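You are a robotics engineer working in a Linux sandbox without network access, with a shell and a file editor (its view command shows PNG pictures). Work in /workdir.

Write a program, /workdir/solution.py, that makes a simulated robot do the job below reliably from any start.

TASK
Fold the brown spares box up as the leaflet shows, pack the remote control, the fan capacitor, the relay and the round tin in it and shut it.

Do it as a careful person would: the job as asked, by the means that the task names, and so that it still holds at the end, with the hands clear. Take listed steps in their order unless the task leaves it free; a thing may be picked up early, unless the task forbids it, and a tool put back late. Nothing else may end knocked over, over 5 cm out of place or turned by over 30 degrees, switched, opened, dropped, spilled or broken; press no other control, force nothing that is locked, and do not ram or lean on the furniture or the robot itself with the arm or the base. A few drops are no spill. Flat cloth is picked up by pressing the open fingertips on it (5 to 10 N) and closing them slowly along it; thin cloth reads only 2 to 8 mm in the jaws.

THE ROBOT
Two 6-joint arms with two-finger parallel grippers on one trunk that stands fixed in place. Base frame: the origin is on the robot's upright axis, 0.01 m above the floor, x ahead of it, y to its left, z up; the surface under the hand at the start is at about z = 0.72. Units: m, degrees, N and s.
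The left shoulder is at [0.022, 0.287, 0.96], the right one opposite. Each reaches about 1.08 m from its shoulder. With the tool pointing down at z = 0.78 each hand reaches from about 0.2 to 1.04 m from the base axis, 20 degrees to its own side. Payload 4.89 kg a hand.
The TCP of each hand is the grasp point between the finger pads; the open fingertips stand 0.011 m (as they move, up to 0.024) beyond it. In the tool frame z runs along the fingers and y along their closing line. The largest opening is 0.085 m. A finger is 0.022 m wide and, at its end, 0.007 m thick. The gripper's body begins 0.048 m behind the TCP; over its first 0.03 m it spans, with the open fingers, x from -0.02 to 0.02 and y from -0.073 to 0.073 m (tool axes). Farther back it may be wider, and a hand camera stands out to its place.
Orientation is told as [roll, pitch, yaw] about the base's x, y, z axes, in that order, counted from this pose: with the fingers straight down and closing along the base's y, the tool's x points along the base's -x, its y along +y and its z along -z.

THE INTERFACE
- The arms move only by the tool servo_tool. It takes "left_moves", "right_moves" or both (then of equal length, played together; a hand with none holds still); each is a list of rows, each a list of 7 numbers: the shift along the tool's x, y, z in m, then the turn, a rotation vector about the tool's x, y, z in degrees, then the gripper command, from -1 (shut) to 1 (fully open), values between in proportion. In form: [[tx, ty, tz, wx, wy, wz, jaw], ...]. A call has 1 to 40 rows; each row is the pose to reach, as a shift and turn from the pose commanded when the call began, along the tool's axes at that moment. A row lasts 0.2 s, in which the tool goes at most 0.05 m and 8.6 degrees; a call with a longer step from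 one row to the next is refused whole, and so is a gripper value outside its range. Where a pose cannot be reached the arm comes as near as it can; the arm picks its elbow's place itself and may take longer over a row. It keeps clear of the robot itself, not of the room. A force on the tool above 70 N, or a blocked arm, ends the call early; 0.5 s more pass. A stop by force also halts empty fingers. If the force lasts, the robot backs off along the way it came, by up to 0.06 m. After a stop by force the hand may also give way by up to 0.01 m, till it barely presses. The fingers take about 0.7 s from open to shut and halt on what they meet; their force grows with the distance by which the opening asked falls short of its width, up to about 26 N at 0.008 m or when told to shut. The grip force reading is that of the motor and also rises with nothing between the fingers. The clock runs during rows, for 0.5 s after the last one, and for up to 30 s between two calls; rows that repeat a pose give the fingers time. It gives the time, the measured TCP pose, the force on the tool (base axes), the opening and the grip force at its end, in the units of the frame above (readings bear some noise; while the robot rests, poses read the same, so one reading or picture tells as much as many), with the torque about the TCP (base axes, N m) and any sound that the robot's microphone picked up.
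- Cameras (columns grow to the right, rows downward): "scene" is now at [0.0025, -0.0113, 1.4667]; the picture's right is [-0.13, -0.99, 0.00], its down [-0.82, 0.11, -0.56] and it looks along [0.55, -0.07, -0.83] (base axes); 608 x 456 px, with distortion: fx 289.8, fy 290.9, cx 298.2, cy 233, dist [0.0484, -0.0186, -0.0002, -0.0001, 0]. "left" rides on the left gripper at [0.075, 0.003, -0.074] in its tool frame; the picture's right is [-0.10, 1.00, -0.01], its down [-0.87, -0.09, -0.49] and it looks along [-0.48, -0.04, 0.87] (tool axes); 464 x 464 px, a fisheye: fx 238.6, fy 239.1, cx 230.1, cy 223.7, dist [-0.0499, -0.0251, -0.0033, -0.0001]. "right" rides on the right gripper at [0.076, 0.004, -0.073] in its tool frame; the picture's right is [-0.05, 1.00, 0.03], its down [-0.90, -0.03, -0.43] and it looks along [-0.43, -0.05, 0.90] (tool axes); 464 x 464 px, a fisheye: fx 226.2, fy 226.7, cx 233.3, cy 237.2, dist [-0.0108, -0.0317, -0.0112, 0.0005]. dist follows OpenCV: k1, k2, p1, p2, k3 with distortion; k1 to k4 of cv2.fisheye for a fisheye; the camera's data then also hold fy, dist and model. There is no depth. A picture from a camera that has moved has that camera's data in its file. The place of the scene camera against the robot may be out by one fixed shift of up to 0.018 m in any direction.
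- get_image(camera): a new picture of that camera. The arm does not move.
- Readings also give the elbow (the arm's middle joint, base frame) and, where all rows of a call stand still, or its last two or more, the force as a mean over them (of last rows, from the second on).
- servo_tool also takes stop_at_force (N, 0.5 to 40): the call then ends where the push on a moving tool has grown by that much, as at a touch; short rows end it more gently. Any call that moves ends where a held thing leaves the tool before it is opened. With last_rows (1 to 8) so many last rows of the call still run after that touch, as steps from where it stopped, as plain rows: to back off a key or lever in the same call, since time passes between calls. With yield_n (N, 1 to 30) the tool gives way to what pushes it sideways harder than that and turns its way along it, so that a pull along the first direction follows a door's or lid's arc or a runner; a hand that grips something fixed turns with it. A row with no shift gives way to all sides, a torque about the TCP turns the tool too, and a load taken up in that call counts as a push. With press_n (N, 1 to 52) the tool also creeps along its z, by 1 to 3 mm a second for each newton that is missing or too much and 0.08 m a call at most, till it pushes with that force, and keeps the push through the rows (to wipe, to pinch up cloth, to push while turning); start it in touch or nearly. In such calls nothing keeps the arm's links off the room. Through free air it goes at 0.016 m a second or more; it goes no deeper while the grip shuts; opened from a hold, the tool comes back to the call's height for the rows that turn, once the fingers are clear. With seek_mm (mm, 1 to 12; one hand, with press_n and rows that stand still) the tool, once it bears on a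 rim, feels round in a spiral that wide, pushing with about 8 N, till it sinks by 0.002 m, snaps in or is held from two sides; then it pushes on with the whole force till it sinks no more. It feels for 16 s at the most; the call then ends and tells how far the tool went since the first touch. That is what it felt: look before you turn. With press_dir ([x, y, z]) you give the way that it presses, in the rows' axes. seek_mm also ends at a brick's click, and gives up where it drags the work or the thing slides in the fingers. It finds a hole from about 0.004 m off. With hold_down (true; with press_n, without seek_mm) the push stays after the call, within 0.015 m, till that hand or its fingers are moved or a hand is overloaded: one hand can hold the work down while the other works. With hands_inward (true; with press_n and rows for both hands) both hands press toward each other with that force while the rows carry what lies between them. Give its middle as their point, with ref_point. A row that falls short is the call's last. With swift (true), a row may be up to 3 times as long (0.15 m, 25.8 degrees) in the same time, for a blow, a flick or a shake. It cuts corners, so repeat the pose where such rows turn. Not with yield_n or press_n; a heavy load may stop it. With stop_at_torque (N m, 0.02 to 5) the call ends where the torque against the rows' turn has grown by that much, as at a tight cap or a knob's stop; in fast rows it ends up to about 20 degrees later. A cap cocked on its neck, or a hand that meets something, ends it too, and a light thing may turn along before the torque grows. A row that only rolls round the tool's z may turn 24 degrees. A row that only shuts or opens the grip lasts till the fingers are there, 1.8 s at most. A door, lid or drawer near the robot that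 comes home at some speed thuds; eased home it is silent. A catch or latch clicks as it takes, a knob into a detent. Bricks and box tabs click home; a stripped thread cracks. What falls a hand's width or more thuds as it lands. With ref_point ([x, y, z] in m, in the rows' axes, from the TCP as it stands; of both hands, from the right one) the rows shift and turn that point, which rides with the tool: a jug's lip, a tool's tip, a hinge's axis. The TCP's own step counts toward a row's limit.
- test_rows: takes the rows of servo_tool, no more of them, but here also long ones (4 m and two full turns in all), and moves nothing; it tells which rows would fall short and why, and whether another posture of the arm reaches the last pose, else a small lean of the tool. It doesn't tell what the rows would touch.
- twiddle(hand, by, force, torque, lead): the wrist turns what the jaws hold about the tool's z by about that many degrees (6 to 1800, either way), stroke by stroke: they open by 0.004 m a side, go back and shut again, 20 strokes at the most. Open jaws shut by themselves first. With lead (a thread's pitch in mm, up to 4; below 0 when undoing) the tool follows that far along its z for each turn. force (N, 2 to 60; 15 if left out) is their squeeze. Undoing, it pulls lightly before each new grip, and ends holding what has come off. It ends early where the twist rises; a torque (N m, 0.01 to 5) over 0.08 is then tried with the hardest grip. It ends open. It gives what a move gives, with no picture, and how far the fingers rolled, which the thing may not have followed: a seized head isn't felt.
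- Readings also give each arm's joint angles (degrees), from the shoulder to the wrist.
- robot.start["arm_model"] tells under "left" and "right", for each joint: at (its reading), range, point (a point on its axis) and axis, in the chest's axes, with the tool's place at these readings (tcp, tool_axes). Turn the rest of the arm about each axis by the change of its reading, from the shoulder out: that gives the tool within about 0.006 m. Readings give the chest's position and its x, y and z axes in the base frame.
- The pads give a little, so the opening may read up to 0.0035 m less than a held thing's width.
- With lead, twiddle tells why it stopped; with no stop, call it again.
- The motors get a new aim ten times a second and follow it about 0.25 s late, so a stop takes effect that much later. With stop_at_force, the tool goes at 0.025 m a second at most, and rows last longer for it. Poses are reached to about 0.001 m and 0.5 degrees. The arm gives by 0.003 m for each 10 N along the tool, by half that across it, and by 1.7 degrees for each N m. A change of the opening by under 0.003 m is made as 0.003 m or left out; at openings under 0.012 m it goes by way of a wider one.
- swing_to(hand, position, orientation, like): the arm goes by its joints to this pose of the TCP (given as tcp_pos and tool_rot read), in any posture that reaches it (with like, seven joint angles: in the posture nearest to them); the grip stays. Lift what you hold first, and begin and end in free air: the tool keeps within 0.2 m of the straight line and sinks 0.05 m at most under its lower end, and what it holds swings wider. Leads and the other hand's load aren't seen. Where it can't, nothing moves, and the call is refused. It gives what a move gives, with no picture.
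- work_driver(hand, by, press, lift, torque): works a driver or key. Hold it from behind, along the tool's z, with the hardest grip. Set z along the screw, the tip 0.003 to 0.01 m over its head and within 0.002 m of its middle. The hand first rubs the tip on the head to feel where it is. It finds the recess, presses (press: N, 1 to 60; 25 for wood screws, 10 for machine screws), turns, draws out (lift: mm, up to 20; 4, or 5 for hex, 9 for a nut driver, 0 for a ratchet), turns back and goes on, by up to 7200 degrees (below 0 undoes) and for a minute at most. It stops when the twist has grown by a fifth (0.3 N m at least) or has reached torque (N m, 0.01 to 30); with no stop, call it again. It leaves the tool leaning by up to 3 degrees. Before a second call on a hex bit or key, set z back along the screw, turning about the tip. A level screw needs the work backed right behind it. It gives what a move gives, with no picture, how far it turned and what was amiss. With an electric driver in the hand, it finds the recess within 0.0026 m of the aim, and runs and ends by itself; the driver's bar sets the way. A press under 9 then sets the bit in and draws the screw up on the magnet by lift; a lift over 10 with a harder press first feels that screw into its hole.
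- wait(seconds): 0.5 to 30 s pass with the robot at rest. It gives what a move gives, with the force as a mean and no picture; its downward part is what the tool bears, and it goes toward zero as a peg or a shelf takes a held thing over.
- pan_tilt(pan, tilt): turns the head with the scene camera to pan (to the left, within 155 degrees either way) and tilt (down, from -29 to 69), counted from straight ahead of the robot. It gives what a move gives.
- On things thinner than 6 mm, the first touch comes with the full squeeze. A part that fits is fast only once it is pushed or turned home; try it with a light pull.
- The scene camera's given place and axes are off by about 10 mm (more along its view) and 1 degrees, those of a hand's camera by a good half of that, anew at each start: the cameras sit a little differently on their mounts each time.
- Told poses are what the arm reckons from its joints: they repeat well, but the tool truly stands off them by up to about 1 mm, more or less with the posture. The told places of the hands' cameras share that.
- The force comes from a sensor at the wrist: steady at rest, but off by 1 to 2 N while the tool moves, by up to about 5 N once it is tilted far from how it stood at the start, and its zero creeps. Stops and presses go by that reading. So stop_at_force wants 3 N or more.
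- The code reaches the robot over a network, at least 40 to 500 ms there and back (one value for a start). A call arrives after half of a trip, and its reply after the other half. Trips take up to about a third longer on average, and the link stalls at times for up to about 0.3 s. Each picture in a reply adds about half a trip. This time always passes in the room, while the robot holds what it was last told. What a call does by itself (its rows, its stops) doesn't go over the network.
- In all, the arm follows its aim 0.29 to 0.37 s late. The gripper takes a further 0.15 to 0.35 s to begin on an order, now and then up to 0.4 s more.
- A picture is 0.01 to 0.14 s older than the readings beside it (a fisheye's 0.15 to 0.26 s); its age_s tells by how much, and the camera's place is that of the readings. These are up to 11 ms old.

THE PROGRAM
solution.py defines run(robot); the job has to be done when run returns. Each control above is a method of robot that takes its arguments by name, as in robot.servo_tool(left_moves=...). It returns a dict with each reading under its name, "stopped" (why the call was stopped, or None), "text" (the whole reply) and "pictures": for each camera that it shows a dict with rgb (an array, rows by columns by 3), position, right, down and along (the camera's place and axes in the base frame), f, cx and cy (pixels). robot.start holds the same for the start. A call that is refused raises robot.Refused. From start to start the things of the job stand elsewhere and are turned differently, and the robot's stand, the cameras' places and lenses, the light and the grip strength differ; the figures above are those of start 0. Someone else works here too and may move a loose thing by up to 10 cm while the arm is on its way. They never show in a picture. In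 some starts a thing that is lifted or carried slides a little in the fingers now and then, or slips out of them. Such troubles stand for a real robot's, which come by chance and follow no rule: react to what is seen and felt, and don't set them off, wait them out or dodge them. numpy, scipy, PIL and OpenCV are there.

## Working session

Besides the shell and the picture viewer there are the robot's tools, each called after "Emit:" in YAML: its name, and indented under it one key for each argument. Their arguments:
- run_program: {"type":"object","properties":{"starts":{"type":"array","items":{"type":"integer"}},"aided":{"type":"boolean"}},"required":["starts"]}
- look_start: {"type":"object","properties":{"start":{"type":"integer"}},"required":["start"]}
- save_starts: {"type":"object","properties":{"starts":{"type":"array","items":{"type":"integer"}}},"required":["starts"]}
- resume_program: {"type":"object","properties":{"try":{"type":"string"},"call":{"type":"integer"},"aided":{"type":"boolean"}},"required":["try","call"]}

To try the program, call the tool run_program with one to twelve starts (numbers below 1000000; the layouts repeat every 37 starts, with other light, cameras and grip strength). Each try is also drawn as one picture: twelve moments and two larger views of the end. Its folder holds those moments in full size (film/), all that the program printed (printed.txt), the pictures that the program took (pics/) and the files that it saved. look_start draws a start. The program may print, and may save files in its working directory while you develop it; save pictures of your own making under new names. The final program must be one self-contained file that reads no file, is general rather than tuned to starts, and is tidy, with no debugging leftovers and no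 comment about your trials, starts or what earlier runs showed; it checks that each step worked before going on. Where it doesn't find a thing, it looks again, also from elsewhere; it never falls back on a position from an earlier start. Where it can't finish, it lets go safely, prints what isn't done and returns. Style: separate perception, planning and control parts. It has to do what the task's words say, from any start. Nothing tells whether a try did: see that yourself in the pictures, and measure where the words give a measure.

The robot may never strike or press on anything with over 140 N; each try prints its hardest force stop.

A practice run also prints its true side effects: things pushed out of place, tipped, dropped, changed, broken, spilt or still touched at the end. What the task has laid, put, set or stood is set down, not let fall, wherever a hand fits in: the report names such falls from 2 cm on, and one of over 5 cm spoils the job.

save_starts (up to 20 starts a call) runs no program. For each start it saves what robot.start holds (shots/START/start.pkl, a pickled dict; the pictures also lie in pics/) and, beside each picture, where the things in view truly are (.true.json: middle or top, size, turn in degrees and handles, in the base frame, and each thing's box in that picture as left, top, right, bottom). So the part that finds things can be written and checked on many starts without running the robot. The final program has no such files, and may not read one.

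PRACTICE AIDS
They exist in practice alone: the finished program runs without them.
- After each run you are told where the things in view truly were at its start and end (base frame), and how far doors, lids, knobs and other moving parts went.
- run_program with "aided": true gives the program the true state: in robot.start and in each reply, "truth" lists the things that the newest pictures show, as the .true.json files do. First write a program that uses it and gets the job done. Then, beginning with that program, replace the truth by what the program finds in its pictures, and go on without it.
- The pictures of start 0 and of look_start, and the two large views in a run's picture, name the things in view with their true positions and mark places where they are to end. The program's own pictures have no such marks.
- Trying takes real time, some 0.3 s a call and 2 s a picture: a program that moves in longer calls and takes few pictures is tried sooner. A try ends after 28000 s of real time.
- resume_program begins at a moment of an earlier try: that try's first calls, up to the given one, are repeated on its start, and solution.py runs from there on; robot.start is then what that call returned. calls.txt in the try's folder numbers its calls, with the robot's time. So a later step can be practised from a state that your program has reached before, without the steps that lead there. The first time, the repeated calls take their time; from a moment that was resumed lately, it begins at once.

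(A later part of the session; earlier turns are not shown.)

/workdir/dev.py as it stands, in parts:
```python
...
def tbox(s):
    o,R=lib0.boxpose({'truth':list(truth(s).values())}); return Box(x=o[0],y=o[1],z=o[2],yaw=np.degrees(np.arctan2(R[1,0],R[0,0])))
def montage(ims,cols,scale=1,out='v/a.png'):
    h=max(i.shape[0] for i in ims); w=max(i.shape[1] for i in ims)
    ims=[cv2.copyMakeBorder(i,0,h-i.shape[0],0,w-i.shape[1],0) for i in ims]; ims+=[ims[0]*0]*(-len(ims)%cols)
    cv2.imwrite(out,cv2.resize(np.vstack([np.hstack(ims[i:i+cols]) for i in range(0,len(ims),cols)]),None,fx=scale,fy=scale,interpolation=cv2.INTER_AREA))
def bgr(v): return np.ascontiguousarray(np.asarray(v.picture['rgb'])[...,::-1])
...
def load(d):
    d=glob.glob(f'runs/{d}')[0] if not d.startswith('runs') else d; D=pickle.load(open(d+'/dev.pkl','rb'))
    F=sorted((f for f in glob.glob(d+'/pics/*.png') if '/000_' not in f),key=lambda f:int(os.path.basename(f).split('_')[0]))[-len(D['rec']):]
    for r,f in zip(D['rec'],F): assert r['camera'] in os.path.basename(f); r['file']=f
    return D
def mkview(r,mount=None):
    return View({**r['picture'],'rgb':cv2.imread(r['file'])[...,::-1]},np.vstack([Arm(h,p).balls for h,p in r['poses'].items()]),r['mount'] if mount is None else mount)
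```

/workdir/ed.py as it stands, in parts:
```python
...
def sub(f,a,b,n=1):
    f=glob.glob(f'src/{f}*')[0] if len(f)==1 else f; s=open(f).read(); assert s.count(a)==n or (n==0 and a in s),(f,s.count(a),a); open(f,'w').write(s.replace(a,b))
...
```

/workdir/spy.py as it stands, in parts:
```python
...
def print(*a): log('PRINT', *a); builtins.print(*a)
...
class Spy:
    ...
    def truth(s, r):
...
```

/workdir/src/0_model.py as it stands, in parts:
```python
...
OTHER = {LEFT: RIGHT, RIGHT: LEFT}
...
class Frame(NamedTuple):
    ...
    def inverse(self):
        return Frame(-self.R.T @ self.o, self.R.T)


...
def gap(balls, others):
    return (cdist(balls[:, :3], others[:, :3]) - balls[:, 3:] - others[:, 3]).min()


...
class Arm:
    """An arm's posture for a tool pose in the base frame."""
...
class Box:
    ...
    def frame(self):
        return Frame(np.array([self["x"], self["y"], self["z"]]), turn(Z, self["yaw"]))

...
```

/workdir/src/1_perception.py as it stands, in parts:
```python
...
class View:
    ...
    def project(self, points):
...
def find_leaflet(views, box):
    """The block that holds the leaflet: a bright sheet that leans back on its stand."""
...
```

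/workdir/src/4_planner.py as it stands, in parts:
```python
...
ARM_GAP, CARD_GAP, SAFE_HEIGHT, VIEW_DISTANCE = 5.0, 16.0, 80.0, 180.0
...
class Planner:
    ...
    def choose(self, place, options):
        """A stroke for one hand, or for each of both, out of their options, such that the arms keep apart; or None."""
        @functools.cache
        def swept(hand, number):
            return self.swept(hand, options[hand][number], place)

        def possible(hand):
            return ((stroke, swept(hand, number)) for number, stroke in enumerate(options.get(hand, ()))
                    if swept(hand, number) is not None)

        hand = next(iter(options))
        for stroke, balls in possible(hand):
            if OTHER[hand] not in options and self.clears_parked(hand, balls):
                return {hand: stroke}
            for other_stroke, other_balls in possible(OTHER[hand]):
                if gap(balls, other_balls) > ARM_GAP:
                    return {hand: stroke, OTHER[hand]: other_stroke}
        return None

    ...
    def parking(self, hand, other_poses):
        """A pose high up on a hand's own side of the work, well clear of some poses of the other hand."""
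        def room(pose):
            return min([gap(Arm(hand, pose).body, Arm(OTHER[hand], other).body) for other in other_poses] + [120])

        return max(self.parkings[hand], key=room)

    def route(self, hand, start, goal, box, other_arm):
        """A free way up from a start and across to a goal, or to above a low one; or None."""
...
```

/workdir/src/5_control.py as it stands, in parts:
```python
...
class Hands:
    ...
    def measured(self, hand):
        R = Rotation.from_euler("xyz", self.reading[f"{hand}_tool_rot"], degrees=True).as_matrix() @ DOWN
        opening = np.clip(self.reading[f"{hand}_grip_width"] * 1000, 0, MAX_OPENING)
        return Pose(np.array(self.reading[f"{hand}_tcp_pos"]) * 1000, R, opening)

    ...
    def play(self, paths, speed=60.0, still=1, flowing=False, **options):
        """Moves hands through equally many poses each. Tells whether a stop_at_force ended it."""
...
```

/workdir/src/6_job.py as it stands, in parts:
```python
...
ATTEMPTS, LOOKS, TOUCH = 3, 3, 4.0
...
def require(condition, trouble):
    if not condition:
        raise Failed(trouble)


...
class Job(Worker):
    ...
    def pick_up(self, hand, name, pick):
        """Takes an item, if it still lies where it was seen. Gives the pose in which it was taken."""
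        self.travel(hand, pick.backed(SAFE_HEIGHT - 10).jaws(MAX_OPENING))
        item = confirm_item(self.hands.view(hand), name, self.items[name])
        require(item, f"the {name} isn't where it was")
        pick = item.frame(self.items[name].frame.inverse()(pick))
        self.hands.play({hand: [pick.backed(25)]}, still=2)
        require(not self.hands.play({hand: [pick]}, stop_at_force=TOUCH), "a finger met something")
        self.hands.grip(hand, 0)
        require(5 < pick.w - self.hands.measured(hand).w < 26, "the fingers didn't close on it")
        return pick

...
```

```bash
cd /workdir && cat src/3_strokes.py
```

```text
# ======================================================================================
# Planning: strokes, as lists of moves of one hand in the box frame
# ======================================================================================

SKIM_HEIGHT, GRASP_HEIGHT = 0.7, 9.0
WALL_MIDDLE, WALL_FRONT, WALL_TOP = -68.2, -73.0, 56.4
UPPER_EDGE = (FINGER_HALF_WIDTH, 0)
ALONG_LID = axes(0, 90, 90)


class Move(NamedTuple):
    """Poses to pass at a speed (mm/s), a pause after them, and the crease angles by then.

    A move that gauges ends pressed on flat card; the height felt there corrects the moves after it.
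    """
    poses: list
    speed: float = 60.0
    dwell: float = 0.0
    folds: dict = {}
    gauges: bool = False


def lowest(pose):
    """The height of the lowest corner of the fingertips."""
    pads = placed(hand_balls(round(pose.w))[0], pose)
    return (pads[:, 2] - pads[:, 3]).min()


def standing(x, y, z, R, opening=0):
    """The hand with its fingertips over a place and their lowest corner at a height."""
    pose = tip_at((x, y, 0), R, opening)
    return pose.shifted(z=z - lowest(pose))


def gauging(x, y, R):
    """Feel the card's height, so that the fingertips can then skim the table without dragging on it."""
    above = standing(x, y, CARD + 7, R)
    return [Move([above]), Move([standing(x, y, CARD - 3.5, R)], 25, 0.5, gauges=True), Move([above])]


def touching(box, name, spot, R):
    """The shut hand on a panel's outer face, with its fingertips over a spot of the panel."""
    panel = box.panel(name)
    pads = placed(hand_balls(0)[0], tip_at((*spot, 0), panel.R.T @ R))
    over = (pads[:, :2] @ EDGE_LINES[name][:, :2].T + EDGE_LINES[name][:, 2]).max(1) < pads[:, 3]
    return tip_at(panel((*spot, -pads[over, 2:].sum(1).max())), R)


def base_hold(y, R):
    return [Move([standing(0, y, CARD + 4, R)])]


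def wall_grip(R, x=0.0, y=WALL_MIDDLE):
    pose = standing(x, y, CARD + 4, R, 9)
    return [Move([pose.jaws(30)]), Move([pose.jaws(0)])]


LOW_HOLDS = {hand: [base_hold(-45 * sign, axes(sign * (roll - toward), lean, -sign * toward))
                    for lean in (50, 40) for toward in (90, 110, 70, 55) for roll in (0, 25, 50, -50)]
             for hand, sign in SIGN.items()}
BACK_HOLDS = [base_hold(45, axes(yaw, lean, toward))
              for lean in (25, 35, 12) for toward in (150, 120, 90, 60) for yaw in (-30, -90, 30)]
WALL_GRIPS = [wall_grip(axes(yaw, lean, 180)) for lean in (0, 15, -15, 30) for yaw in (180, 0)]
SIDE_GRIPS = {f"{side}_side": [wall_grip(axes(yaw, lean, 90), sign * HALF_WIDTH, 0)
                               for lean in (0, 25, -25) for yaw in (90, -90)] for side, sign in SIGN.items()}


def grips(box):
    """The ways to take the box by a wall that stands."""
    sides = [grip for name, options in SIDE_GRIPS.items() if box[name] > 75 for grip in options]
    return WALL_GRIPS + sides if box.locked else sides


def side_strokes(box, side, hand):
    """Lift a side by friction on its edge, a little further each time, then push it far over so that it stays up."""
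    name, sign = f"{side}_side", SIGN[side]
    ears = dict.fromkeys((f"{side}_front_ear", f"{side}_back_ear"), -12)

    def at(radius, height):
        pose = tip_at((sign * (HALF_WIDTH + radius), y, 0), R, spot=(sign * FINGER_HALF_WIDTH, 0))
        return pose.shifted(z=height - lowest(pose))

    def lift(start, end, height):
        edge = WALL * cos(start)
        arc = [at(radius * cos(a), height + radius * (sin(a) - sin(start)))
               for a in steps(start, end, 3.8) for radius in [WALL - np.interp(a, (0, 8, 26, 40), (6, 10, 10, 7))]]
        return [Move([at(edge + 7, 12), at(edge + 6, 4)], 40),
                Move([at(edge + 3, height), at(edge - 6, height)], 10, folds={name: start}),
                Move(arc, folds={name: end})]

    def push(angles):
        return [touching(box.changed(**{name: a}), name, (sign * 138, y), R) for a in angles]

    for along, y, across in itertools.product((0, 8), SIGN[hand] * np.array([-10, -30, 10]), (0, 4, 8)):
        R = turn(X, SIGN[hand] * along) @ axes(0, sign * across, 180)
        if box[name] > 50:
            moves = [Move(push(steps(box[name] - 25, 70, 10)) or push([65]))]
        elif box[name] > 6:
            moves = lift(box[name], 60, 2.5)
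        else:
            moves = gauging(sign * 125, y, R) + [move for end in (20, 26, 60) for move in lift(0, end, SKIM_HEIGHT)]
        yield moves + [Move(push(steps(70, 150, 10)), 50, 10, {name: 150}),
                       Move(push(steps(150, 70, 10)), folds={name: 85, **ears})]


def ear_strokes(box, name):
    """Push an ear far round its upright crease, so that it stays square."""
    front = "front" in name
    spot = (SIGN[name.split("_")[0]] * (110 if front else 126), -108 if front else 110)
    if front:
        styles = [axes(-90 + roll, lean, -90) for lean in (25, 35, 45) for roll in (0, 15, 30)]
    else:
        styles = [axes(yaw, lean, toward) for lean in (15, 30) for toward in (100, 130, 70) for yaw in (-90, 90)]

    def push(angles):
        return [touching(box.changed(**{name: a}), name, spot, R) for a in angles]

    start, end = box[name] - 18, 148 if front else 155
    for R in styles:
        yield [Move(push([start])), Move(push(steps(start, end, 10)), 50, 4, {name: end}),
               Move(push(steps(end, 65, 10)), folds={name: 90})]


def tipping_strokes(box):
    """Take the box by a front ear and tip it forward, so that the table bends the front panels up."""
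    crease = np.array([0, -HALF_DEPTH, CARD / 2])
    for lean, side, flip in itertools.product((0, 15, 30), (RIGHT, LEFT), (0, 180)):
        sign, ear = SIGN[side], box.panel(f"{side}_front_ear")
        R = turn(Z, -sign * (90 + lean)) @ ALONG_LID @ turn(Z, flip)
        pose = ear(tip_at((sign * (HALF_WIDTH + 12), -SIDE_END - 30, CARD / 2), R))
        arc = [Frame.about(crease, X, angle)(pose) for angle in range(0, 46, 3)]
        yield [Move([pose.jaws(30)]), Move([pose]), Move(arc, dwell=1), Move(arc[::-1], folds={"front_wall": 20}),
               Move([pose.jaws(30)])]


def front_wall_strokes():
    """Get the fingers under the front panels and push the wall upright."""
    def at(radius, angle):
        place = (x, -HALF_DEPTH - radius * cos(angle), radius * sin(angle) - CARD / 2)
        return tip_at(place, axes(yaw, 45, -90), spot=UPPER_EDGE)

    for yaw, x in itertools.product((-90, -80), (0, -20)):
        yield [Move([at(135, 10), at(100, 13)]), Move([at(96, 22), at(88, 30)], 25),
               Move([at(86, a) for a in steps(30, 65, 5)], folds={"front_wall": 65}),
               Move([at(65, 70), at(45, 75), at(41.5, 88), at(41.5, 90.7)], 30, 4, {"front_wall": 90}),
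               Move([at(70, 30), at(110, 22)], 40, folds={"front_wall": 50})]


def roll_strokes(yaw, tabs):
    """One finger stands the front wall up, the other rolls its top over and the inner wall down."""
    def at(wall, rolled, lean, slack=0):
        inner = Box(front_wall=wall, wall_top=min(rolled, 90), inner_wall=max(0, rolled - 90)).panel("inner_wall")
        across, outward = np.array([0, cos(lean), sin(lean)]), -inner.R[:, 2]
        finger = inner((0, -INNER_START - 35, 0)) + outward * max(0, -FINGER_THICKNESS * outward @ across)
        opening = min(wall - 15, 58) if rolled < 80 else (finger[1] - WALL_FRONT) / across[1] + slack
        return tip_at(finger - across * opening / 2, axes(yaw, lean, -90), opening)

    def slanted(poses):
        lift = FINGER_HALF_WIDTH * abs(sin(slant))
        return [tip_at(pose.backed(lift).tip, pose.R @ turn(Y, -slant * cos(yaw)), pose.w) for pose in poses]

    paths = [[at(a, 0, 60 - a / 3) for a in range(45, 91, 5)]]
    paths += [[at(90, a + more, 30, 4) for more in (10, 20, 30)] for a in (0, 30, 60)]
    paths += [[at(90, a + more, np.interp(a + more, (110, 170), (30, 0))) for more in (5, 10, 15)]
              for a in range(90, 165, 15)]
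    squeeze = [tip_at((0, WALL_FRONT + max(w, 9.7) / 2, 20), axes(yaw), w) for w in (20, 15, 10, 0)]
    for slant in (0, 12, -12, 24):
        yield [Move(slanted([at(45, 0, 45).shifted(y=-30)])), *(Move(slanted(path), 100, folds=ROLLED) for path in paths),
               Move(slanted(squeeze), 10, folds=ROLLED), Move([slanted(squeeze)[-1].jaws(14)]), *tabs[:2]]


ROLLED = dict.fromkeys(("left_side", "right_side", "left_front_ear", "right_front_ear", "front_wall", "wall_top",
                        "inner_wall"), 89.6)


def tab_stroke(yaw, lean):
    """Loosen and squeeze the rolled wall low down, so that its tabs find their slots."""
    pose = tip_at((0, WALL_MIDDLE, 14), axes(yaw, lean, 180), 9)
    return [Move([pose.jaws(opening)], 15, folds=ROLLED) for opening in (14, 0, 14)]


def top_holds(yaw):
    """Fingertips across the top of the rolled wall, by choice on the side away from the other hand's camera."""
    return [[Move([standing(sign * x, -65.5, WALL_TOP + 7, axes(90 - sign * aside + roll, lean, 90 - sign * aside))],
                  folds=ROLLED)]
            for sign in (cos(yaw), -cos(yaw)) for aside in (90, 70, 50, 30, 10) for lean in (35, 25) for x in (65, 78)
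            for roll in (90, -90, 0)]


def back_wall_strokes(box):
    """Get under the flap of the tipped box, and swing it with lid and back wall up past upright."""
    def at(angle):
        return touching(box.changed(back_wall=angle), "flap", spot, R)

    for (toward, spot), roll in itertools.product(((165, (-66, 276)), (135, (-64, 288)), (100, (-50, 290))),
                                                  (35, 90, -35, -90)):
        R = axes(toward + roll, 52, toward)
        under = at(0).shifted(z=12.5 - at(0).tip[2])
        yield [Move([under.shifted(45 * cos(toward), 45 * sin(toward))]), Move([under], 50, folds={"back_wall": 15}),
               Move([at(a) for a in steps(10, 98, 4)], 75, 5, {"back_wall": 98}),
               Move([at(a) for a in steps(98, 36, 5)], 100, folds={"back_wall": 42}),
               Move([at(36).shifted(50 * cos(toward), 50 * sin(toward))], folds={"back_wall": 42})]


def pinch_stroke(box, name, spot, R, end, dwell):
    """Take a panel by its faces, turn it about its crease and bring it back to where it will rest."""
    def at(angle, back, opening):
        return box.changed(**{name: angle}).panel(name)(tip_at((*spot, CARD / 2), R, opening).backed(back))

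    start, rest = box[name], 0.56 * end
    return [Move([at(start, 55, 30)]), Move([at(start, 0, 30), at(start, 0, 12)]), Move([at(start, 0, 12).jaws(0)]),
            Move([at(a, 0, 0) for a in steps(start, end, 6)], dwell=dwell, folds={name: end}),
            Move([at(a, 0, 0) for a in steps(end, rest, 7)], folds={name: rest}),
            Move([at(rest, 0, 0).jaws(25)]), Move([at(rest, 55, 25)])]


def wing_strokes(box, side):
    spot = (SIGN[side] * 123, LID_START + 93)
    return [pinch_stroke(box, f"{side}_wing", spot, turn(Z, -SIGN[side] * aside) @ ALONG_LID @ turn(Z, flip), 110, 0.5)
            for aside in (0, 20, 40) for flip in (0, 180)]


def wing_squeezes(box, side):
    """With one finger behind the lid, plough a half folded wing nearly flat, so that it stays square."""
    name, sign = f"{side}_wing", SIGN[side]

    def at(inward, above, below, back=0):
        R = turn(Z, -sign * np.interp(inward, (-25, 35), (5, 34))) @ ALONG_LID
        opening = above + CARD / 2 + below
        place = (sign * (WING_START - inward), LID_START + 96 + back, opening / 2 - below)
        pose = tip_at(place, R, opening, (sign * FINGER_HALF_WIDTH, 0))
        return box.panel("lid")(pose._replace(R=R @ turn(Z, flip)))

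    for flip in (0, 180):
        plough = [at(-20, 30, 6), at(-9, 34, 6), at(0, 35, 6), at(12, 33, 4)]
        yield [Move([at(-34, 30, 6, 40), at(-34, 30, 6)]), Move(plough, 25, folds={name: 112}),
               Move([at(22, 27, 2), at(29, 20, 0)], 25, folds={name: 146}),
               Move([at(34, 11, 0)], 25, 6, {name: 162}),
               Move([at(30, 40, 3), at(-20, 42, 4), at(-20, 42, 4, 40)], 50, folds={name: 92})]


def flap_strokes(box):
    return [pinch_stroke(box, "flap", (x, LID_END + 28), turn(Z, aside) @ ALONG_LID @ turn(Z, flip), 112, 3)
            for aside, x in ((45, -10), (30, -10), (60, -10), (-30, 10), (-45, 10)) for flip in (0, 180)]


def lid_strokes(box):
    """Push the lid up and over; then one finger backs the back wall while the other presses it down."""
    def behind(wall, lid, along, lean, clear=0):
        opening = np.interp(wall, (55, 90), (20, 80))
        place = box.changed(back_wall=wall, lid=lid).panel("lid")((0, LID_START + along, -clear))
        edge = opening / 2 + (FINGER_THICKNESS if lean < 180 - wall - lid else 0)
        return flipped(tip_at(place, axes(0, lean, 90), opening, (0, -edge)))

    def astride(lid, along=72):
        place = box.changed(back_wall=90, lid=lid).panel("lid")((0, LID_START + along, 0))
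        return flipped(tip_at(place, axes(0, np.degrees(np.arccos((72 - place[1]) / 80)), 90), 80, (0, -40)))

    def flipped(pose):
        return pose._replace(R=pose.R @ turn(Z, flip))

    start = box["back_wall"]
    for lean, flip in itertools.product((78, 60), (0, 180)):
        rise = [behind(start + (90 - start) * f, 14.4 * f, 115 - 34 * f, lean + (70 - lean) * f)
                for f in np.linspace(0, 1, 13)]
        over = [behind(90, a, np.interp(a, (15, 40), (81, 72)), np.interp(a, (15, 65), (70, 32)))
                for a in range(20, 61, 5)]
        yield [Move([behind(start, 0, 115, lean, 20).shifted(y=45), behind(start, 0, 115, lean, 20)]),
               Move(rise, 75, folds={"back_wall": 90, "lid": 15}), Move(over + [astride(65), astride(69)], 40, folds={"lid": 69}),
               Move([astride(a) for a in (71, 74, 77, 80)], 10, folds={"lid": 80}),
               Move([astride(a, 70) for a in (84, 87)], 15, folds={"lid": 87, "flap": 90}),
               Move([astride(a, 70) for a in range(88, 93)], 5, 0.5, {"lid": 92}),
               Move([astride(92, 70).shifted(y=12, z=40)], 50)]


def tuck_strokes(box):
    """Stand before the box while its lid is pushed over, then push the flap in behind the front wall."""
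    def at(place):
        return tip_at(place, axes(-90, 45, -90), 70, UPPER_EDGE)

    def on_flap(lid, flap, along):
        return at(box.changed(back_wall=90, lid=lid, flap=flap).panel("flap")((0, LID_END + along, 0)))

    before, stop = at((0, WALL_FRONT - 32, 45)), at((0, WALL_FRONT - 0.5, 45))
    tuck = [on_flap(69, 119, 21), on_flap(71, 116, 20), on_flap(73, 112, 19), on_flap(75, 108, 17)]
    return [[Move([before, stop], 25), Move([before, before.shifted(z=65), on_flap(67, 35, 24)]),
             Move([on_flap(67, a, 22) for a in range(50, 121, 10)], 25), Move(tuck, 10),
             Move([tuck[-1].shifted(y=-35), before], 50)]]


def grasps(name, item, others):
    """Ways to take an item from above: the room that the fingers have, the pose there and the pose in the box."""
    kind = ITEMS[name]
    turns, offsets = range(0, 180, 15 if kind.round else 90), (0, 13, -13) if item.size[1] > MAX_OPENING else (0,)
    for yaw, offset, flip, play in itertools.product(turns, offsets, (0, 180), (12, 7)):
        across_pins = yaw > 0 and not kind.round
        width = item.size[1] + 2 * kind.pins if across_pins else item.size[0]
        if width + play < MAX_OPENING:
            pick = item.frame(tip_at((0, offset, GRASP_HEIGHT - item.size[2] / 2), axes(yaw - 90 + flip), width))
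            balls = placed(np.vstack(hand_balls(round(width + play))), pick)
            room = min([item_clearance(*other, balls) for other in others] + [play / 2, 1 if across_pins else play])
            for way in (1, -1):
                x, y = kind.slot
                put = tip_at((x - way * offset, y, CARD + GRASP_HEIGHT), axes(90 - 90 * way + flip), width)
                yield room, pick.jaws(width + play), put


def item_clearance(name, item, balls):
    if ITEMS[name].round:
        return item._replace(size=item.size * Z).clearance(balls) - item.size[0] / 2
    return item.grown(Y * ITEMS[name].pins).clearance(balls)


def looking(eye, target):
    """The poses, rolled all round, in which a hand's camera sees a target from an eye."""
    for yaw in range(0, 360, 30):
        R = turn(swing(axes(yaw) @ CLEAR_SIGHT, unit(target - eye)), 1) @ axes(yaw)
        yield Pose(eye - R @ CAMERA_PLACE, R, MAX_OPENING)
```

```bash
cd /workdir && cat dev.py && cat ed.py && cat build.py && cat x1.py && ls && ls runs | tail -30
```

```text
import os; os.environ["OMP_NUM_THREADS"]=os.environ["OPENBLAS_NUM_THREADS"]="1"
import os,time,lib0,sys,glob,pickle
from tr import *
exec(''.join(open(f).read() for f in sorted(glob.glob('src/*.py'))))
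np.set_printoptions(precision=2,suppress=True,linewidth=200)
def rpose(r,h): return Pose(np.array(r[h+'_tcp_pos'])*1000,Rotation.from_euler('xyz',r[h+'_tool_rot'],degrees=True).as_matrix()@DOWN,min(85,r[h+'_grip_width']*1000))
def rballs(r):
    return np.vstack([np.vstack([a.pads,a.body]) for a in [Arm(h,rpose(r,h)) for h in HANDS]])
def tbox(s):
    o,R=lib0.boxpose({'truth':list(truth(s).values())}); return Box(x=o[0],y=o[1],z=o[2],yaw=np.degrees(np.arctan2(R[1,0],R[0,0])))
def montage(ims,cols,scale=1,out='v/a.png'):
    h=max(i.shape[0] for i in ims); w=max(i.shape[1] for i in ims)
    ims=[cv2.copyMakeBorder(i,0,h-i.shape[0],0,w-i.shape[1],0) for i in ims]; ims+=[ims[0]*0]*(-len(ims)%cols)
    cv2.imwrite(out,cv2.resize(np.vstack([np.hstack(ims[i:i+cols]) for i in range(0,len(ims),cols)]),None,fx=scale,fy=scale,interpolation=cv2.INTER_AREA))
def bgr(v): return np.ascontiguousarray(np.asarray(v.picture['rgb'])[...,::-1])
def draw(box,v,snap=3,scale=2):
    im=cv2.resize(bgr(v),None,fx=scale,fy=scale); c=Contour(box,v); P=lambda q:tuple(np.int32(((q+.5)*scale-.5).round()))
    for q,a in zip(c.pixels,c.against_room): cv2.circle(im,P(q),2,(0,0,255) if a else (255,0,0),-1)
    c.snap(snap)
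    for q,e in zip(c.pixels,c.errors(box)): cv2.circle(im,P(q),2,(0,255,0) if abs(e)<1.2 else (0,255,255),-1)
    im[cv2.resize(v.clear,None,fx=scale,fy=scale)<.9]//=2
    return im
exec(open('spy.py').read().replace('def print(','def _p(').replace('def run(','def _run('))
def load(d):
    d=glob.glob(f'runs/{d}')[0] if not d.startswith('runs') else d; D=pickle.load(open(d+'/dev.pkl','rb'))
    F=sorted((f for f in glob.glob(d+'/pics/*.png') if '/000_' not in f),key=lambda f:int(os.path.basename(f).split('_')[0]))[-len(D['rec']):]
    for r,f in zip(D['rec'],F): assert r['camera'] in os.path.basename(f); r['file']=f
    return D
def mkview(r,mount=None):
    return View({**r['picture'],'rgb':cv2.imread(r['file'])[...,::-1]},np.vstack([Arm(h,p).balls for h,p in r['poses'].items()]),r['mount'] if mount is None else mount)
import glob
def sub(f,a,b,n=1):
    f=glob.glob(f'src/{f}*')[0] if len(f)==1 else f; s=open(f).read(); assert s.count(a)==n or (n==0 and a in s),(f,s.count(a),a); open(f,'w').write(s.replace(a,b))
def between(f,a,b,new):
    f=glob.glob(f'src/{f}*')[0] if len(f)==1 else f; s=open(f).read(); assert s.count(a)==1,(s.count(a),a); i=s.index(a); j=s.index(b,i+len(a)) if b else len(s); open(f,'w').write(s[:i]+new+s[j:])
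"""build.py final | build.py [last=N] [from=RUNPREFIX:STEP] [tries=N]"""
import sys,glob,base64,pickle,os
src=''.join(open(f).read() for f in sorted(glob.glob('src/*.py')))
if sys.argv[1:]==['final']: open('solution.py','w').write(src); sys.exit()
o=dict(a.split('=') for a in sys.argv[1:]); snap=None
if 'from' in o:
    exec(src+open('spy.py').read().replace('def print(','def _p(')); d,i=o['from'].split(':'); d=glob.glob(f'runs/{d}')[0]
    b=pickle.load(open(d+'/dev.pkl','rb'))['snaps'][int(i)]; snap=base64.b64encode(b); print(os.path.basename(d),'call',pickle.loads(b)['n'])
open('solution.py','w').write(src+open('spy.py').read()+(open(o['exp']).read() if 'exp' in o else '')+f"EXP_AT = {o.get('at',0)}\nSNAP = {snap!r}\nCHEAT = {o.get('cheat',0)}\nLAST = {o.get('last',99)}\nATTEMPTS = {o.get('tries','ATTEMPTS')}\n")
def experiment(job,spy):
    p=job.planner; L=p.obstacles[0].frame; T=spy.T
    if 'box leaflet' in T: log('# leaflet',V(L.inverse()(np.array(T['box leaflet']['centre'])*1000)),round(np.degrees(np.arctan2(L.R[1,1],L.R[0,1]))-T['box leaflet']['yaw']))
    t=T['blue picking tray']; log('# tray',p.tray and V(np.r_[p.tray.frame.o-np.array(t['centre'])*1000,p.tray.size[:2],np.array(t['size'])*1000]))
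    for label,step in job.steps()[13:17]: log('STEP',label); log(' END',attempt(job,label,step))
L
LL
P
S
build.py
cam.py
dev.py
dry.py
e.py
ed.py
ev.py
lib0.py
lib1.py
maps.py
mk_scene.py
mock.out
mock.py
mont.py
ov.py
pics
runs
scenes.pkl
shots
show.py
solution.py
spy.py
src
st1.py
start0
t1.py
t2.py
t3.py
t4.py
t5.py
t6.py
tr.py
v
x1.py
045_start6
046_start6
047_start6
048_start6
049_start18
050_start0
051_start0
051_start26
051_start4
051_start7
052_start26
053_start26
054_start0
054_start26
054_start4
054_start7
055_start26
056_start7
057_start4
058_start4
059_start15
059_start19
059_start20
059_start21
059_start31
059_start35
059_start42
059_start55
059_start59
059_start61
```

```bash
cd /workdir && cat spy.py && cat mock.py && cat tr.py && cat mk_scene.py && ls shots | tr '\n' ' '
```

```text
# ---------------- development wrapper ----------------
import base64, builtins, pickle, sys, time, traceback, types
np.set_printoptions(precision=1, suppress=True, linewidth=200)
_m = sys.modules['sol'] = types.ModuleType('sol')
for _n, _c in list(globals().items()):
    if isinstance(_c, type) and _c.__module__ == Box.__module__ and _c is not Box: _c.__module__ = 'sol'; setattr(_m, _n, _c)
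Box.__module__ = 'sol'; _m.Box = Box
SH = dict(zip(list(PANELS)[1:], 'LS RS LFE RFE FW WT IW LBE RBE BW LID LW RW FL'.split()))
TN = {n: 'brown spares box ' + {'left_wing': 'left lid wing', 'right_wing': 'right lid wing', 'flap': 'lid flap'}.get(n, n.replace('_', ' ')) for n in SH}
def log(*a): open('log.txt', 'a').write(' '.join(map(str, a)) + '\n')
def print(*a): log('PRINT', *a); builtins.print(*a)
def V(v): return '(' + ' '.join(f'{x:.1f}' for x in v) + ')'
class Spy:
    def __init__(s, robot, n):
        s.r, s.n, s.Refused, s.start, s.T, s.shown, s.box, s.job, s.views = robot, n, robot.Refused, robot.start, {}, {}, None, None, []
        if 'left_tcp_pos' not in s.start: s.start = robot.wait(seconds=.5); s.n += 1
        s.truth(s.start)
    def truth(s, r):
        t = r.get('truth')
        if not t: return
        T = {x['name']: x for x in (t.get('things', t) if isinstance(t, dict) else t)}; s.T.update(T)
        A, B = [], []
        if 'brown spares box' in T: b = T['brown spares box']; A.append((0, 0)); B.append(b['centre'][:2])
        for n in ('back_wall', 'left_side', 'right_side', 'front_wall'):
            if TN[n] in T: A.append(PANELS[n].crease); B.append(T[TN[n]]['pivot'][:2])
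        if len(A) > 3:
            A = np.array(A, float); B = np.array(B) * 1000; a = A - A.mean(0); c = B - B.mean(0); b = s.T.get('brown spares box')
            yaw = np.degrees(np.arctan2((a[:, 0] * c[:, 1] - a[:, 1] * c[:, 0]).sum(), (a * c).sum())); o = B.mean(0) - turn(Z, yaw)[:2, :2] @ A.mean(0)
            s.box = Box(x=o[0], y=o[1], yaw=yaw, z=s.box['z'] if s.box else (sum(b['foot_top_z']) + b['centre'][2]) / 3 * 1000 - 1.5)
        if s.box: s.box = s.box.changed(**{n: s.T[TN[n]]['now'] for n in SH if TN[n] in s.T})
    def __getattr__(s, name):
        def call(**kw):
            s.n += 1; r = getattr(s.r, name)(**kw); s.truth(r)
            b = s.box or s.job.box
            if name in ('servo_tool', 'wait') and b:
                out = f"  {s.n} "
                for h in HANDS:
                    F = b.frame.R.T @ r[h + '_ft_force']
                    if h + '_moves' in kw:
                        R = Rotation.from_euler('xyz', r[h + '_tool_rot'], degrees=True).as_matrix() @ DOWN; w = r[h + '_grip_width'] * 1000
                        out += f"{h[0].upper()}{V(b.frame.inverse()(Pose(np.array(r[h + '_tcp_pos']) * 1000, R, np.clip(w, 0, 85)).tip))}" + (f'w{w:.1f}' if w > 1.5 else '') + (f'F{V(F)} ' if abs(F).max() > 2.5 else ' ')
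                    elif abs(F - s.shown.get(h, 0)).max() > 5: out += f'F{h[0]}{V(F)} '
                    else: continue
                    s.shown[h] = F
                out += ''.join(f'{k}={kw[k]} ' for k in ('press_n', 'stop_at_force', 'seconds') if k in kw)
                if s.box:
                    for n in SH:
                        if abs(b[n] - s.shown.get(n, 0)) > 1.5: out += f'{SH[n]}={b[n]:.0f} '; s.shown[n] = b[n]
                    p = s.shown.setdefault('box', b); d = np.r_[p.frame.inverse()(b.frame.o)[:2], b['yaw'] - p['yaw']]
                    if abs(d * (1, 1, 2)).max() > 1.5: out += f'moved{V(d)} '; s.shown['box'] = b
                    if s.T['brown spares box']['tilt'] > 1: out += f"tilt{s.T['brown spares box']['tilt']} "
                    for n in ('remote control', 'fan capacitor', 'relay', 'round tin', 'blue picking tray'):
                        if n in s.T:
                            c = np.array(s.T[n]['centre']) * 1000
                            if abs(c - s.shown.setdefault(n, c)).max() > 1.5: out += f"{n.split()[-1]}{V(b.frame.inverse()(c))}{s.T[n]['yaw'] - b['yaw']:.0f}/{s.T[n]['tilt']} "; s.shown[n] = c
                ex = [l for l in r['text'].split('\n') if not l.startswith(('left_', 'right_', 'chest', 'head', 'clock', 'left joints', 'right joints', 'stops so far'))]
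                if out.split()[1:] != ['seconds=0.5'] or ex: log(out + ('!! ' + ' / '.join(ex) if ex else ''))
            return r
        return call
def err(spy, box):
    if not spy.box: return ' '.join(f'{SH[n]}={box[n]:.0f}' for n in SH if box[n] > 2 and box[n] != 89.6)
    t = spy.box
    return f"err{V(np.r_[t.frame.inverse()(box.frame.o), box['yaw'] - t['yaw']])} " + ' '.join(f'{SH[n]}={box[n]:.0f}/{t[n]:.0f}' for n in SH if abs(box[n] - t[n]) > 2)
def run(robot):
    snap = SNAP and pickle.loads(base64.b64decode(SNAP)); t0 = time.time()
    spy = Spy(robot, snap['n'] if snap else 0); job = spy.job = Job(spy); ALL = LOW_HOLDS[LEFT] + LOW_HOLDS[RIGHT] + BACK_HOLDS + WALL_GRIPS; snaps = {}; rec = []
    if snap:
        job.__dict__.update(snap['job']); job.holds = {h: ALL[i] for h, i in snap['holds'].items()}; job.hands.aim = snap['aim']; job.hands.mounts = snap['mounts']; job.hands.pressing = set(job.holds)
    def view(camera, view=job.hands.view):
        v = view(camera)
        rec.append(dict(camera=camera, picture={k: x for k, x in v.picture.items() if k != 'rgb'}, poses={h: job.hands.measured(h) for h in HANDS}, mount=v.mount, belief=job.box, true=spy.box, T=dict(spy.T), step=i, n=spy.n))
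        return v
    job.hands.view = view
    def locate_(box, v, loose, unknown, locate=locate):
        f = locate(box, v, loose, unknown); rec[-1].update(loose=loose, unknown=unknown)
        log(f' LOOK{len(rec) - 1}', f and err(spy, f), *(f'{SH[n]}:{f[n]:.1f}' for n in unknown if f))
        if CHEAT and spy.box and (not f or remoteness(f, spy.box) > 3.5 or any(abs(f[n] - spy.box[n]) > 3 for n in (*loose, *unknown))):
            log('  CHEAT'); return box.changed(**{n: spy.box[n] for n in ('x', 'y', 'yaw', *loose, *unknown)})
        return f
    def true_item(n):
        t = spy.T[n]; return Block(Frame(np.array(t['centre']) * 1000, turn(Z, t['yaw'])), np.array(t['size']) * 1000 - Y * ITEMS[n].pins)
    def item_err(n, f):
        if not f or n not in spy.T: return f'{n}:{f and V(f.frame.o)}'
        t = true_item(n); return f"{n}:{V(np.r_[t.frame.inverse()(f.frame.o), (turn_between(t.frame.R, f.frame.R)[2] + 90) % 180 - 90, (f.size - t.size)[:2]])}"
    def find_items_(views, names, *a, find_items=find_items):
        f = find_items(views, names, *a); rec[-1].update(items=names, count=len(views), args=a)
        log(f' ITEMS{len(rec) - 1}', *(item_err(n, f.get(n)) for n in names))
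        return {n: true_item(n) for n in names} if CHEAT > 1 else f
    def confirm_item_(v, n, item, confirm_item=confirm_item):
        f = confirm_item(v, n, item); rec[-1].update(confirm=(n, item)); log(f' CONFIRM{len(rec) - 1}', item_err(n, f))
        return f if CHEAT < 2 else np.linalg.norm(true_item(n).frame.o - item.frame.o) < 4 and item
    globals().update(locate=locate_, find_items=find_items_, confirm_item=confirm_item_)
    try:
        for i, (label, step) in enumerate(job.steps()):
            if snap and i < snap['i']: continue
            snaps[i] = pickle.dumps(dict(i=i, n=spy.n, job={k: v for k, v in job.__dict__.items() if k not in ('hands', 'holds')}, aim=job.hands.aim, mounts=job.hands.mounts,
                                         holds={h: k for h, x in job.holds.items() for k, y in enumerate(ALL) if x is y}))
            if i > LAST: break
            if 'experiment' in globals() and i >= EXP_AT: experiment(job, spy); break
            log(f"STEP {i} {label} call={spy.n} t={job.hands.reading['clock']:.0f}/{time.time() - t0:.0f}")
            ok = attempt(job, label, step)
            log(' END', ok, job.box and err(spy, job.box))
            if not ok: break
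        else: log(f"ALL DONE t={job.hands.reading['clock']:.0f}/{time.time() - t0:.0f}")
    except Exception: log('CRASH', traceback.format_exc())
    pickle.dump(dict(snaps=snaps, rec=rec), open('dev.pkl', 'wb'))
"""Kinematic dry run of the whole job on a layout."""
from dev import *
import dev,builtins
SC=pickle.load(open('scenes.pkl','rb'))
class Mock:
    class Refused(Exception): pass
    def __init__(s,n):
        r=start(n); s.P={h:rpose(r,h) for h in HANDS}; s.t=s.least=s.calls=0; s.worst={}; s.job=None; s.start=s.reply()
    def reply(s):
        r=dict(stopped=None,text='')
        for h,p in s.P.items(): r.update({h+'_tcp_pos':p.p/1000,h+'_tool_rot':Rotation.from_matrix(p.R@DOWN).as_euler('xyz',degrees=True),h+'_grip_width':p.w/1000,h+'_ft_force':[0,0,0]})
        return r
    def note(s,k,v): s.worst[k]=min(s.worst.get(k,999),v)
    def servo_tool(s,left_moves=None,right_moves=None,**kw):
        M={h:m for h,m in zip(HANDS,(left_moves,right_moves)) if m}; P0=dict(s.P); n=len(list(M.values())[0]); assert 0<n<=40
        for i in range(n):
            for h,m in M.items():
                r=np.array(m[i]); q=Pose(P0[h].p+P0[h].R@r[:3]*1000,P0[h].R@turn(r[3:6],1),max(s.least,(r[6]+1)*42.5))
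                assert np.linalg.norm(q.p-s.P[h].p)<50 and np.linalg.norm(turn_between(q.R,s.P[h].R))<8.6
                s.P[h]=q
            A={h:Arm(h,s.P[h]) for h in HANDS}; s.note('gap',gap(A[LEFT].balls,A[RIGHT].balls))
            for h in M:
                a=A[h]; s.note('far',a.far_slack); s.note('near',a.near_slack); s.note('roll',176-abs(a.roll))
                for k,b in zip(('leaf','bin'),s.job.planner.obstacles): s.note(k,b.clearance(a.balls)+6)
        if 'press_n' in kw:
            for h in M:
                if s.P[h].tip[2]-s.job.box['z']<30: s.P[h]=s.P[h].shifted(z=s.job.box['z']+3.5-Arm(h,s.P[h]).pads[:,2].min())
        s.t+=n*.2+.8; s.calls+=1; return s.reply()
    def wait(s,seconds): s.t+=seconds; return s.reply()
def why(pl,box,hand,stroke):
    W={}; b=box
    def note(k,v): W[k]=min(W.get(k,999),v)
    for i,mv in enumerate(stroke):
        b=b.changed(**mv.folds); p=b.frame(mv.poses[-1]); note(f'card{i}',b.clearance(placed(hand_balls(max(4,round(p.w)))[1],p))+2)
        for p in mv.poses:
            a=Arm(hand,box.frame(p)); note('far',a.far_slack-8); note('near',a.near_slack-15); note('roll',170-abs(a.roll)); note('tab',(a.body[:,2]-a.body[:,3]).min()-pl.table-2)
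            for k,o in zip(('leaf','bin','tray'),pl.obstacles+pl.loaded_tray): note(k,o.clearance(a.balls))
    return ','.join(f'{k}{v:.0f}' for k,v in W.items() if v<0) or 'ok'
def explain(self,box,ways,stage=Planner.stage):
    ways=[[{h:list(S) for h,S in d.items()} for d in w] for w in ways]
    try: return stage(self,box,ways)
    except Failed:
        if os.environ.get('WHY'):
            for d in sum(ways,[]):
                for h,S in d.items(): print('  ',h,' | '.join(why(self,box,h,s) for s in S[:int(os.environ['WHY'])]))
        raise
Planner.stage=explain
def mock_items(n,job,m):
    T=truth(n)
    dev.find_items=lambda v,names,*a:{k:Block(Frame(np.array(T[k]['centre'])*1000,turn(Z,T[k]['yaw'])),np.array(T[k]['size'])*1000-Y*ITEMS[k].pins) for k in names}
    dev.confirm_item=lambda v,k,item:item
    pu=job.pick_up
    def pick_up(h,k,p):
        m.ev.append(f'{h[0]}:{k.split()[-1][:3]}:{job.next_grasps()[1][0][0]:.0f}'); m.least=p.w-10
        try: return pu(h,k,p)
        finally: m.least=0
    job.pick_up=pick_up
def dry(n,verbose=False):
    m=Mock(n); job=m.job=Job(m); b=tbox(n); sc=SC[n%37]
    dev.find_leaflet=lambda *a:Block(Frame(*sc[0]),sc[1]); dev.find_tray=lambda *a:Block(Frame(*sc[2]),sc[3])
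    dev.find_blank=lambda *a:(1,b); dev.fit=lambda box,views,*a,**k:(box,[1]*len(views)); dev.search_box=dev.locate=lambda box,*a:box
    class V: fisheye=True
    rng=np.random.default_rng(n+1000*int(os.environ.get('SEED',0)))
    if 'SEED' in os.environ:
        N=lambda s:np.r_[rng.normal(0,s,2),0]; sc=[(sc[0][0]+N(8),sc[0][1]),sc[1],(sc[2][0]+N(5),sc[2][1]),sc[3]]
        dev.locate=lambda box,v,loose,unknown:box.changed(x=box['x']+rng.normal(0,1.5),y=box['y']+rng.normal(0,1.5),yaw=box['yaw']+rng.normal(0,.6),**{k:box[k]+rng.uniform(-3,3) for k in unknown})
    job.hands.view=lambda *a:V
    ev=m.ev=[]; sl=job.slide; vf=job.view_from
    def slide(p,*a): q=b.frame.inverse()(p.frame.o); ev.append(f"slide({q[0]:.0f},{q[1]:.0f},{p['yaw']-b['yaw']:.0f})"); sl(p,*a)
    def view_from(*a,**k):
        v=vf(*a,**k)
        if v is None: ev.append('noview')
        return v
    job.slide=slide; job.view_from=view_from; out=f'{n}:'; t0=time.time()
    if 'mock_items' in globals(): mock_items(n,job,m)
    for i,(label,step) in enumerate(job.steps()):
        m.worst={}; ev.clear(); fail=False; t=time.time()
        for k in range(3):
            try: step(); fail=False; job.planner.awkward.clear(); break
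            except Failed as e: ev.append(('FAIL ' if k==2 else 'retry ')+str(e)[4:]); fail=True; job.recover(e)
        ev+=[f'{k}{v:.0f}' for k,v in m.worst.items() if v<-1]
        if time.time()-t>8: ev.append(f'{time.time()-t:.0f}s')
        if ev: out+=f" [{i} {' '.join(ev)}]"
        if fail: break
    print(out,f'T={m.t:.0f} calls={m.calls} cpu={time.time()-t0:.0f}',flush=True); return job
if __name__=='__main__':
    from multiprocessing import Pool
    L=list(map(int,sys.argv[1:])) or list(range(37))
    def f(n): dry(n)
    with Pool(2) as p: p.map(f,L,1)
import json,pickle,numpy as np
def truth(s):
    T={}
    for c in ('scene','left','right'):
        for t in json.load(open(f'shots/{s}/pics/000_{c}.true.json'))['things']: T[t['name']]=t
    return T
def start(s): return pickle.load(open(f'shots/{s}/start.pkl','rb'))
from dev import *
out={}
for s in range(37):
    r=start(s); b=tbox(s); views=[View(r['pictures'][c],rballs(r),np.zeros(6)) for c in ('left','scene','right')]
    t=time.time(); _,q=fit(b,views[:2],{},[v.mount for v in views[:2]],(20,12,6,3))
    L=find_leaflet(views,b); tr_=find_tray(views,b); T=truth(s).get('blue picking tray')
    tray=tr_ if not T else Block(Frame(np.array(T['centre'])*1000,turn(Z,T['yaw'])),np.array(T['size'])*1000)
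    out[s]=(tuple(L.frame),L.size,tuple(tr_.frame),tr_.size)
    print(s,np.array(q),b.frame.inverse()(L.frame(L.size*(-.5,0,-.5)))[:2].round(),tr_ and ((tr_.frame.o-tray.frame.o)[:2].round().tolist(),(np.sort(tr_.size)-np.sort(tray.size))[1:].round().tolist()),round(time.time()-t))
pickle.dump(out,open('scenes.pkl','wb'))
0 1 10 11 12 13 14 15 16 17 18 19 2 20 21 22 23 24 25 26 27 28 29 3 30 31 32 33 34 35 36 37 370004 370007 38 4 41 44 5 6 7 74 75 8 81 9 999963 999969 999999 
```

```bash
cd /workdir && python3 - <<'E'
from ed import *
sub('4','''                if gap(balls, other_balls) > ARM_GAP:
                    return {hand: stroke, OTHER[hand]: other_stroke}''','''                if gap(balls, other_balls) > ARM_GAP and gets_in(stroke, other_stroke):
                    return {hand: stroke, OTHER[hand]: other_stroke}''')
sub('4','''        hand = next(iter(options))
        for stroke, balls in possible(hand):''','''        def gets_in(stroke, other_stroke):
            entry, other_pose = place.frame(stroke[0].poses[0]), place.frame(other_stroke[0].poses[-1])
            return self.route(hand, self.parking(hand, [other_pose]), entry, place, Arm(OTHER[hand], other_pose))

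        hand = next(iter(options))
        for stroke, balls in possible(hand):''')
sub('4','''        """A stroke for one hand, or for each of both, out of their options, such that the arms keep apart; or None."""''','''        """A stroke for each hand that has options, such that the arms keep apart; or None.

        The hand named first is the last to arrive.
        """''')
sub('6','''        require(not self.hands.play({hand: [pick]}, stop_at_force=TOUCH), "a finger met something")
''','''        self.hands.play({hand: [pick]}, stop_at_force=1.5 * TOUCH)
        require(self.hands.measured(hand).p[2] < pick.p[2] + 4, "a finger met something")
''')
E
time python3 mock.py 18 7; grep -h '# leaflet' runs/059_*/log.txt; python3 - <<'E'
from dev import *
for s in range(37):
    T=truth(s); b=tbox(s)
    if 'box leaflet' in T:
        t=T['box leaflet']; print(s,b.frame.inverse()(np.array(t['centre'])*1000).round(),round(t['yaw']-b['yaw']),t['size'],end=' | ')
    else: print(s,'-',end=' | ')
    t=T.get('blue picking tray'); print(t and (b.frame.inverse()(np.array(t['centre'])*1000).round(),round(t['yaw']-b['yaw']),np.array(t['centre'])[:2]*1000))
E
```

```text
7: [3 slide(0,0,-15)] [4 slide(0,0,0) gap-3] [5 slide(-0,-60,30)] [13 l:con:6] [14 l:cap:5] [15 l:rel:6] [16 l:tin:6] T=935 calls=398 cpu=23
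18: [0 gap-3] [2 slide(-0,20,-30) 13s] [3 slide(-0,20,-15)] [4 slide(20,20,15) gap-2] [10 slide(0,0,0)] [12 slide(0,0,30)] [13 slide(0,0,15) l:con:6 gap-2] [14 slide(60,-20,15) r:cap:6] [15 r:rel:6] [16 l:tin:6] [17 slide(40,-20,15)] T=1096 calls=483 cpu=41
# leaflet (-38.6 0.0 10.7) 179
# leaflet (-43.0 -3.9 7.3) 180
# leaflet (-88.5 -93.4 -17.9) 146
# leaflet (-38.5 1.0 8.5) 179
# leaflet (-36.1 1.9 10.8) 179
0 - | (array([ 116., -349.,    6.]), -118, array([ 443., -261.]))
1 - | (array([  32., -304.,    6.]), 174, array([505., 161.]))
2 - | (array([-161., -358.,    7.]), -15, array([409., -67.]))
3 - | (array([  98., -356.,    6.]), -113, array([ 474., -238.]))
4 - | (array([-222., -375.,    6.]), 110, array([ 610., -111.]))
5 - | (array([ -18., -399.,    6.]), 206, array([ 438., -141.]))
6 - | (array([ -41., -429.,    6.]), -140, array([ 433., -169.]))
7 - | (array([  -7., -403.,    6.]), 66, array([427., 185.]))
8 - | (array([ -10., -350.,    6.]), 0, array([ 483., -171.]))
9 - | (array([ -80., -337.,    6.]), -17, array([516., -22.]))
10 - | (array([ 116., -330.,    6.]), 161, array([ 546., -274.]))
11 - | (array([-132., -412.,    5.]), -69, array([425.,  91.]))
12 - | (array([-183., -301.,    6.]), 182, array([ 513., -129.]))
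13 - | (array([  43., -387.,    6.]), 94, array([ 534., -131.]))
14 - | (array([  43., -362.,    7.]), -1, array([ 602., -183.]))
15 [313. -63. 133.] -100 [0.42, 0.193, 0.265] | (array([  72., -368.,    6.]), 94, array([ 527., -122.]))
16 - | (array([ 202., -281.,    6.]), -50, array([ 639., -286.]))
17 - | (array([ -69., -359.,    6.]), 165, array([ 526., -205.]))
18 [358. 148. 132.] -82 [0.42, 0.193, 0.265] | None
19 - | (array([ -16., -377.,    5.]), 78, array([ 709., -162.]))
20 - | None
21 [382. -60. 133.] -80 [0.42, 0.193, 0.265] | (array([  98., -372.,    6.]), 31, array([ 480., -162.]))
22 - | (array([ 202., -293.,    6.]), -90, array([547., 155.]))
23 - | None
24 [345. -65. 133.] -96 [0.42, 0.193, 0.265] | (array([  56., -372.,    6.]), 24, array([518., -92.]))
25 - | (array([ -16., -321.,    6.]), -15, array([ 567., -202.]))
26 [299.  82. 132.] -80 [0.42, 0.193, 0.265] | (array([ 157., -448.,    5.]), -22, array([ 621., -207.]))
27 - | (array([-141., -317.,    6.]), -23, array([ 403., -190.]))
28 [349. -96. 133.] -101 [0.42, 0.193, 0.265] | (array([  25., -372.,    6.]), 98, array([ 522., -104.]))
29 - | (array([  34., -306.,    6.]), 189, array([ 557., -272.]))
30 - | (array([ -20., -398.,    6.]), -95, array([511., -78.]))
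31 - | (array([  91., -328.,    6.]), -86, array([ 553., -339.]))
32 - | (array([-236., -240.,    6.]), -131, array([ 447., -176.]))
33 - | (array([ -52., -298.,    6.]), -102, array([458., 170.]))
34 - | (array([-161., -326.,    6.]), 48, array([ 394., -297.]))
35 - | (array([ -23., -369.,    6.]), 145, array([ 530., -179.]))
36 - | (array([-149., -273.,    6.]), 46, array([595., -77.]))
real	0m41.377s
user	0m59.903s
sys	0m3.837s
```

```bash
cd /workdir && cat > t7.py <<'E'
from dev import *
D=load(sys.argv[1]); R=[r for r in D['rec'] if r['step']==0]; job=pickle.loads(D['snaps'][1]); pl=job['job']['planner']; box=job['job']['box']
views=[mkview(r,job['mounts'][r['camera']]) for r in R]
L=find_leaflet(views,box)
ims=[]
for v in views:
    im=bgr(v); c=np.array([(-.5,y,z) for y,z in ((-.5,-.5),(.5,-.5),(.5,.5),(-.5,.5),(-.5,-.5))])*L.size
    P=np.vstack([np.linspace(a,b,30) for a,b in zip(c,c[1:])])
    for q in v.project(L.frame(P)): cv2.circle(im,tuple(np.int32(q)),2,(0,0,255),-1)
    ims.append(im[:464,:464] if v.fisheye else cv2.resize(im,(464,348)))
montage(ims,3,.9)
E
python3 t7.py 059_start21
```

```text
(no output)
```

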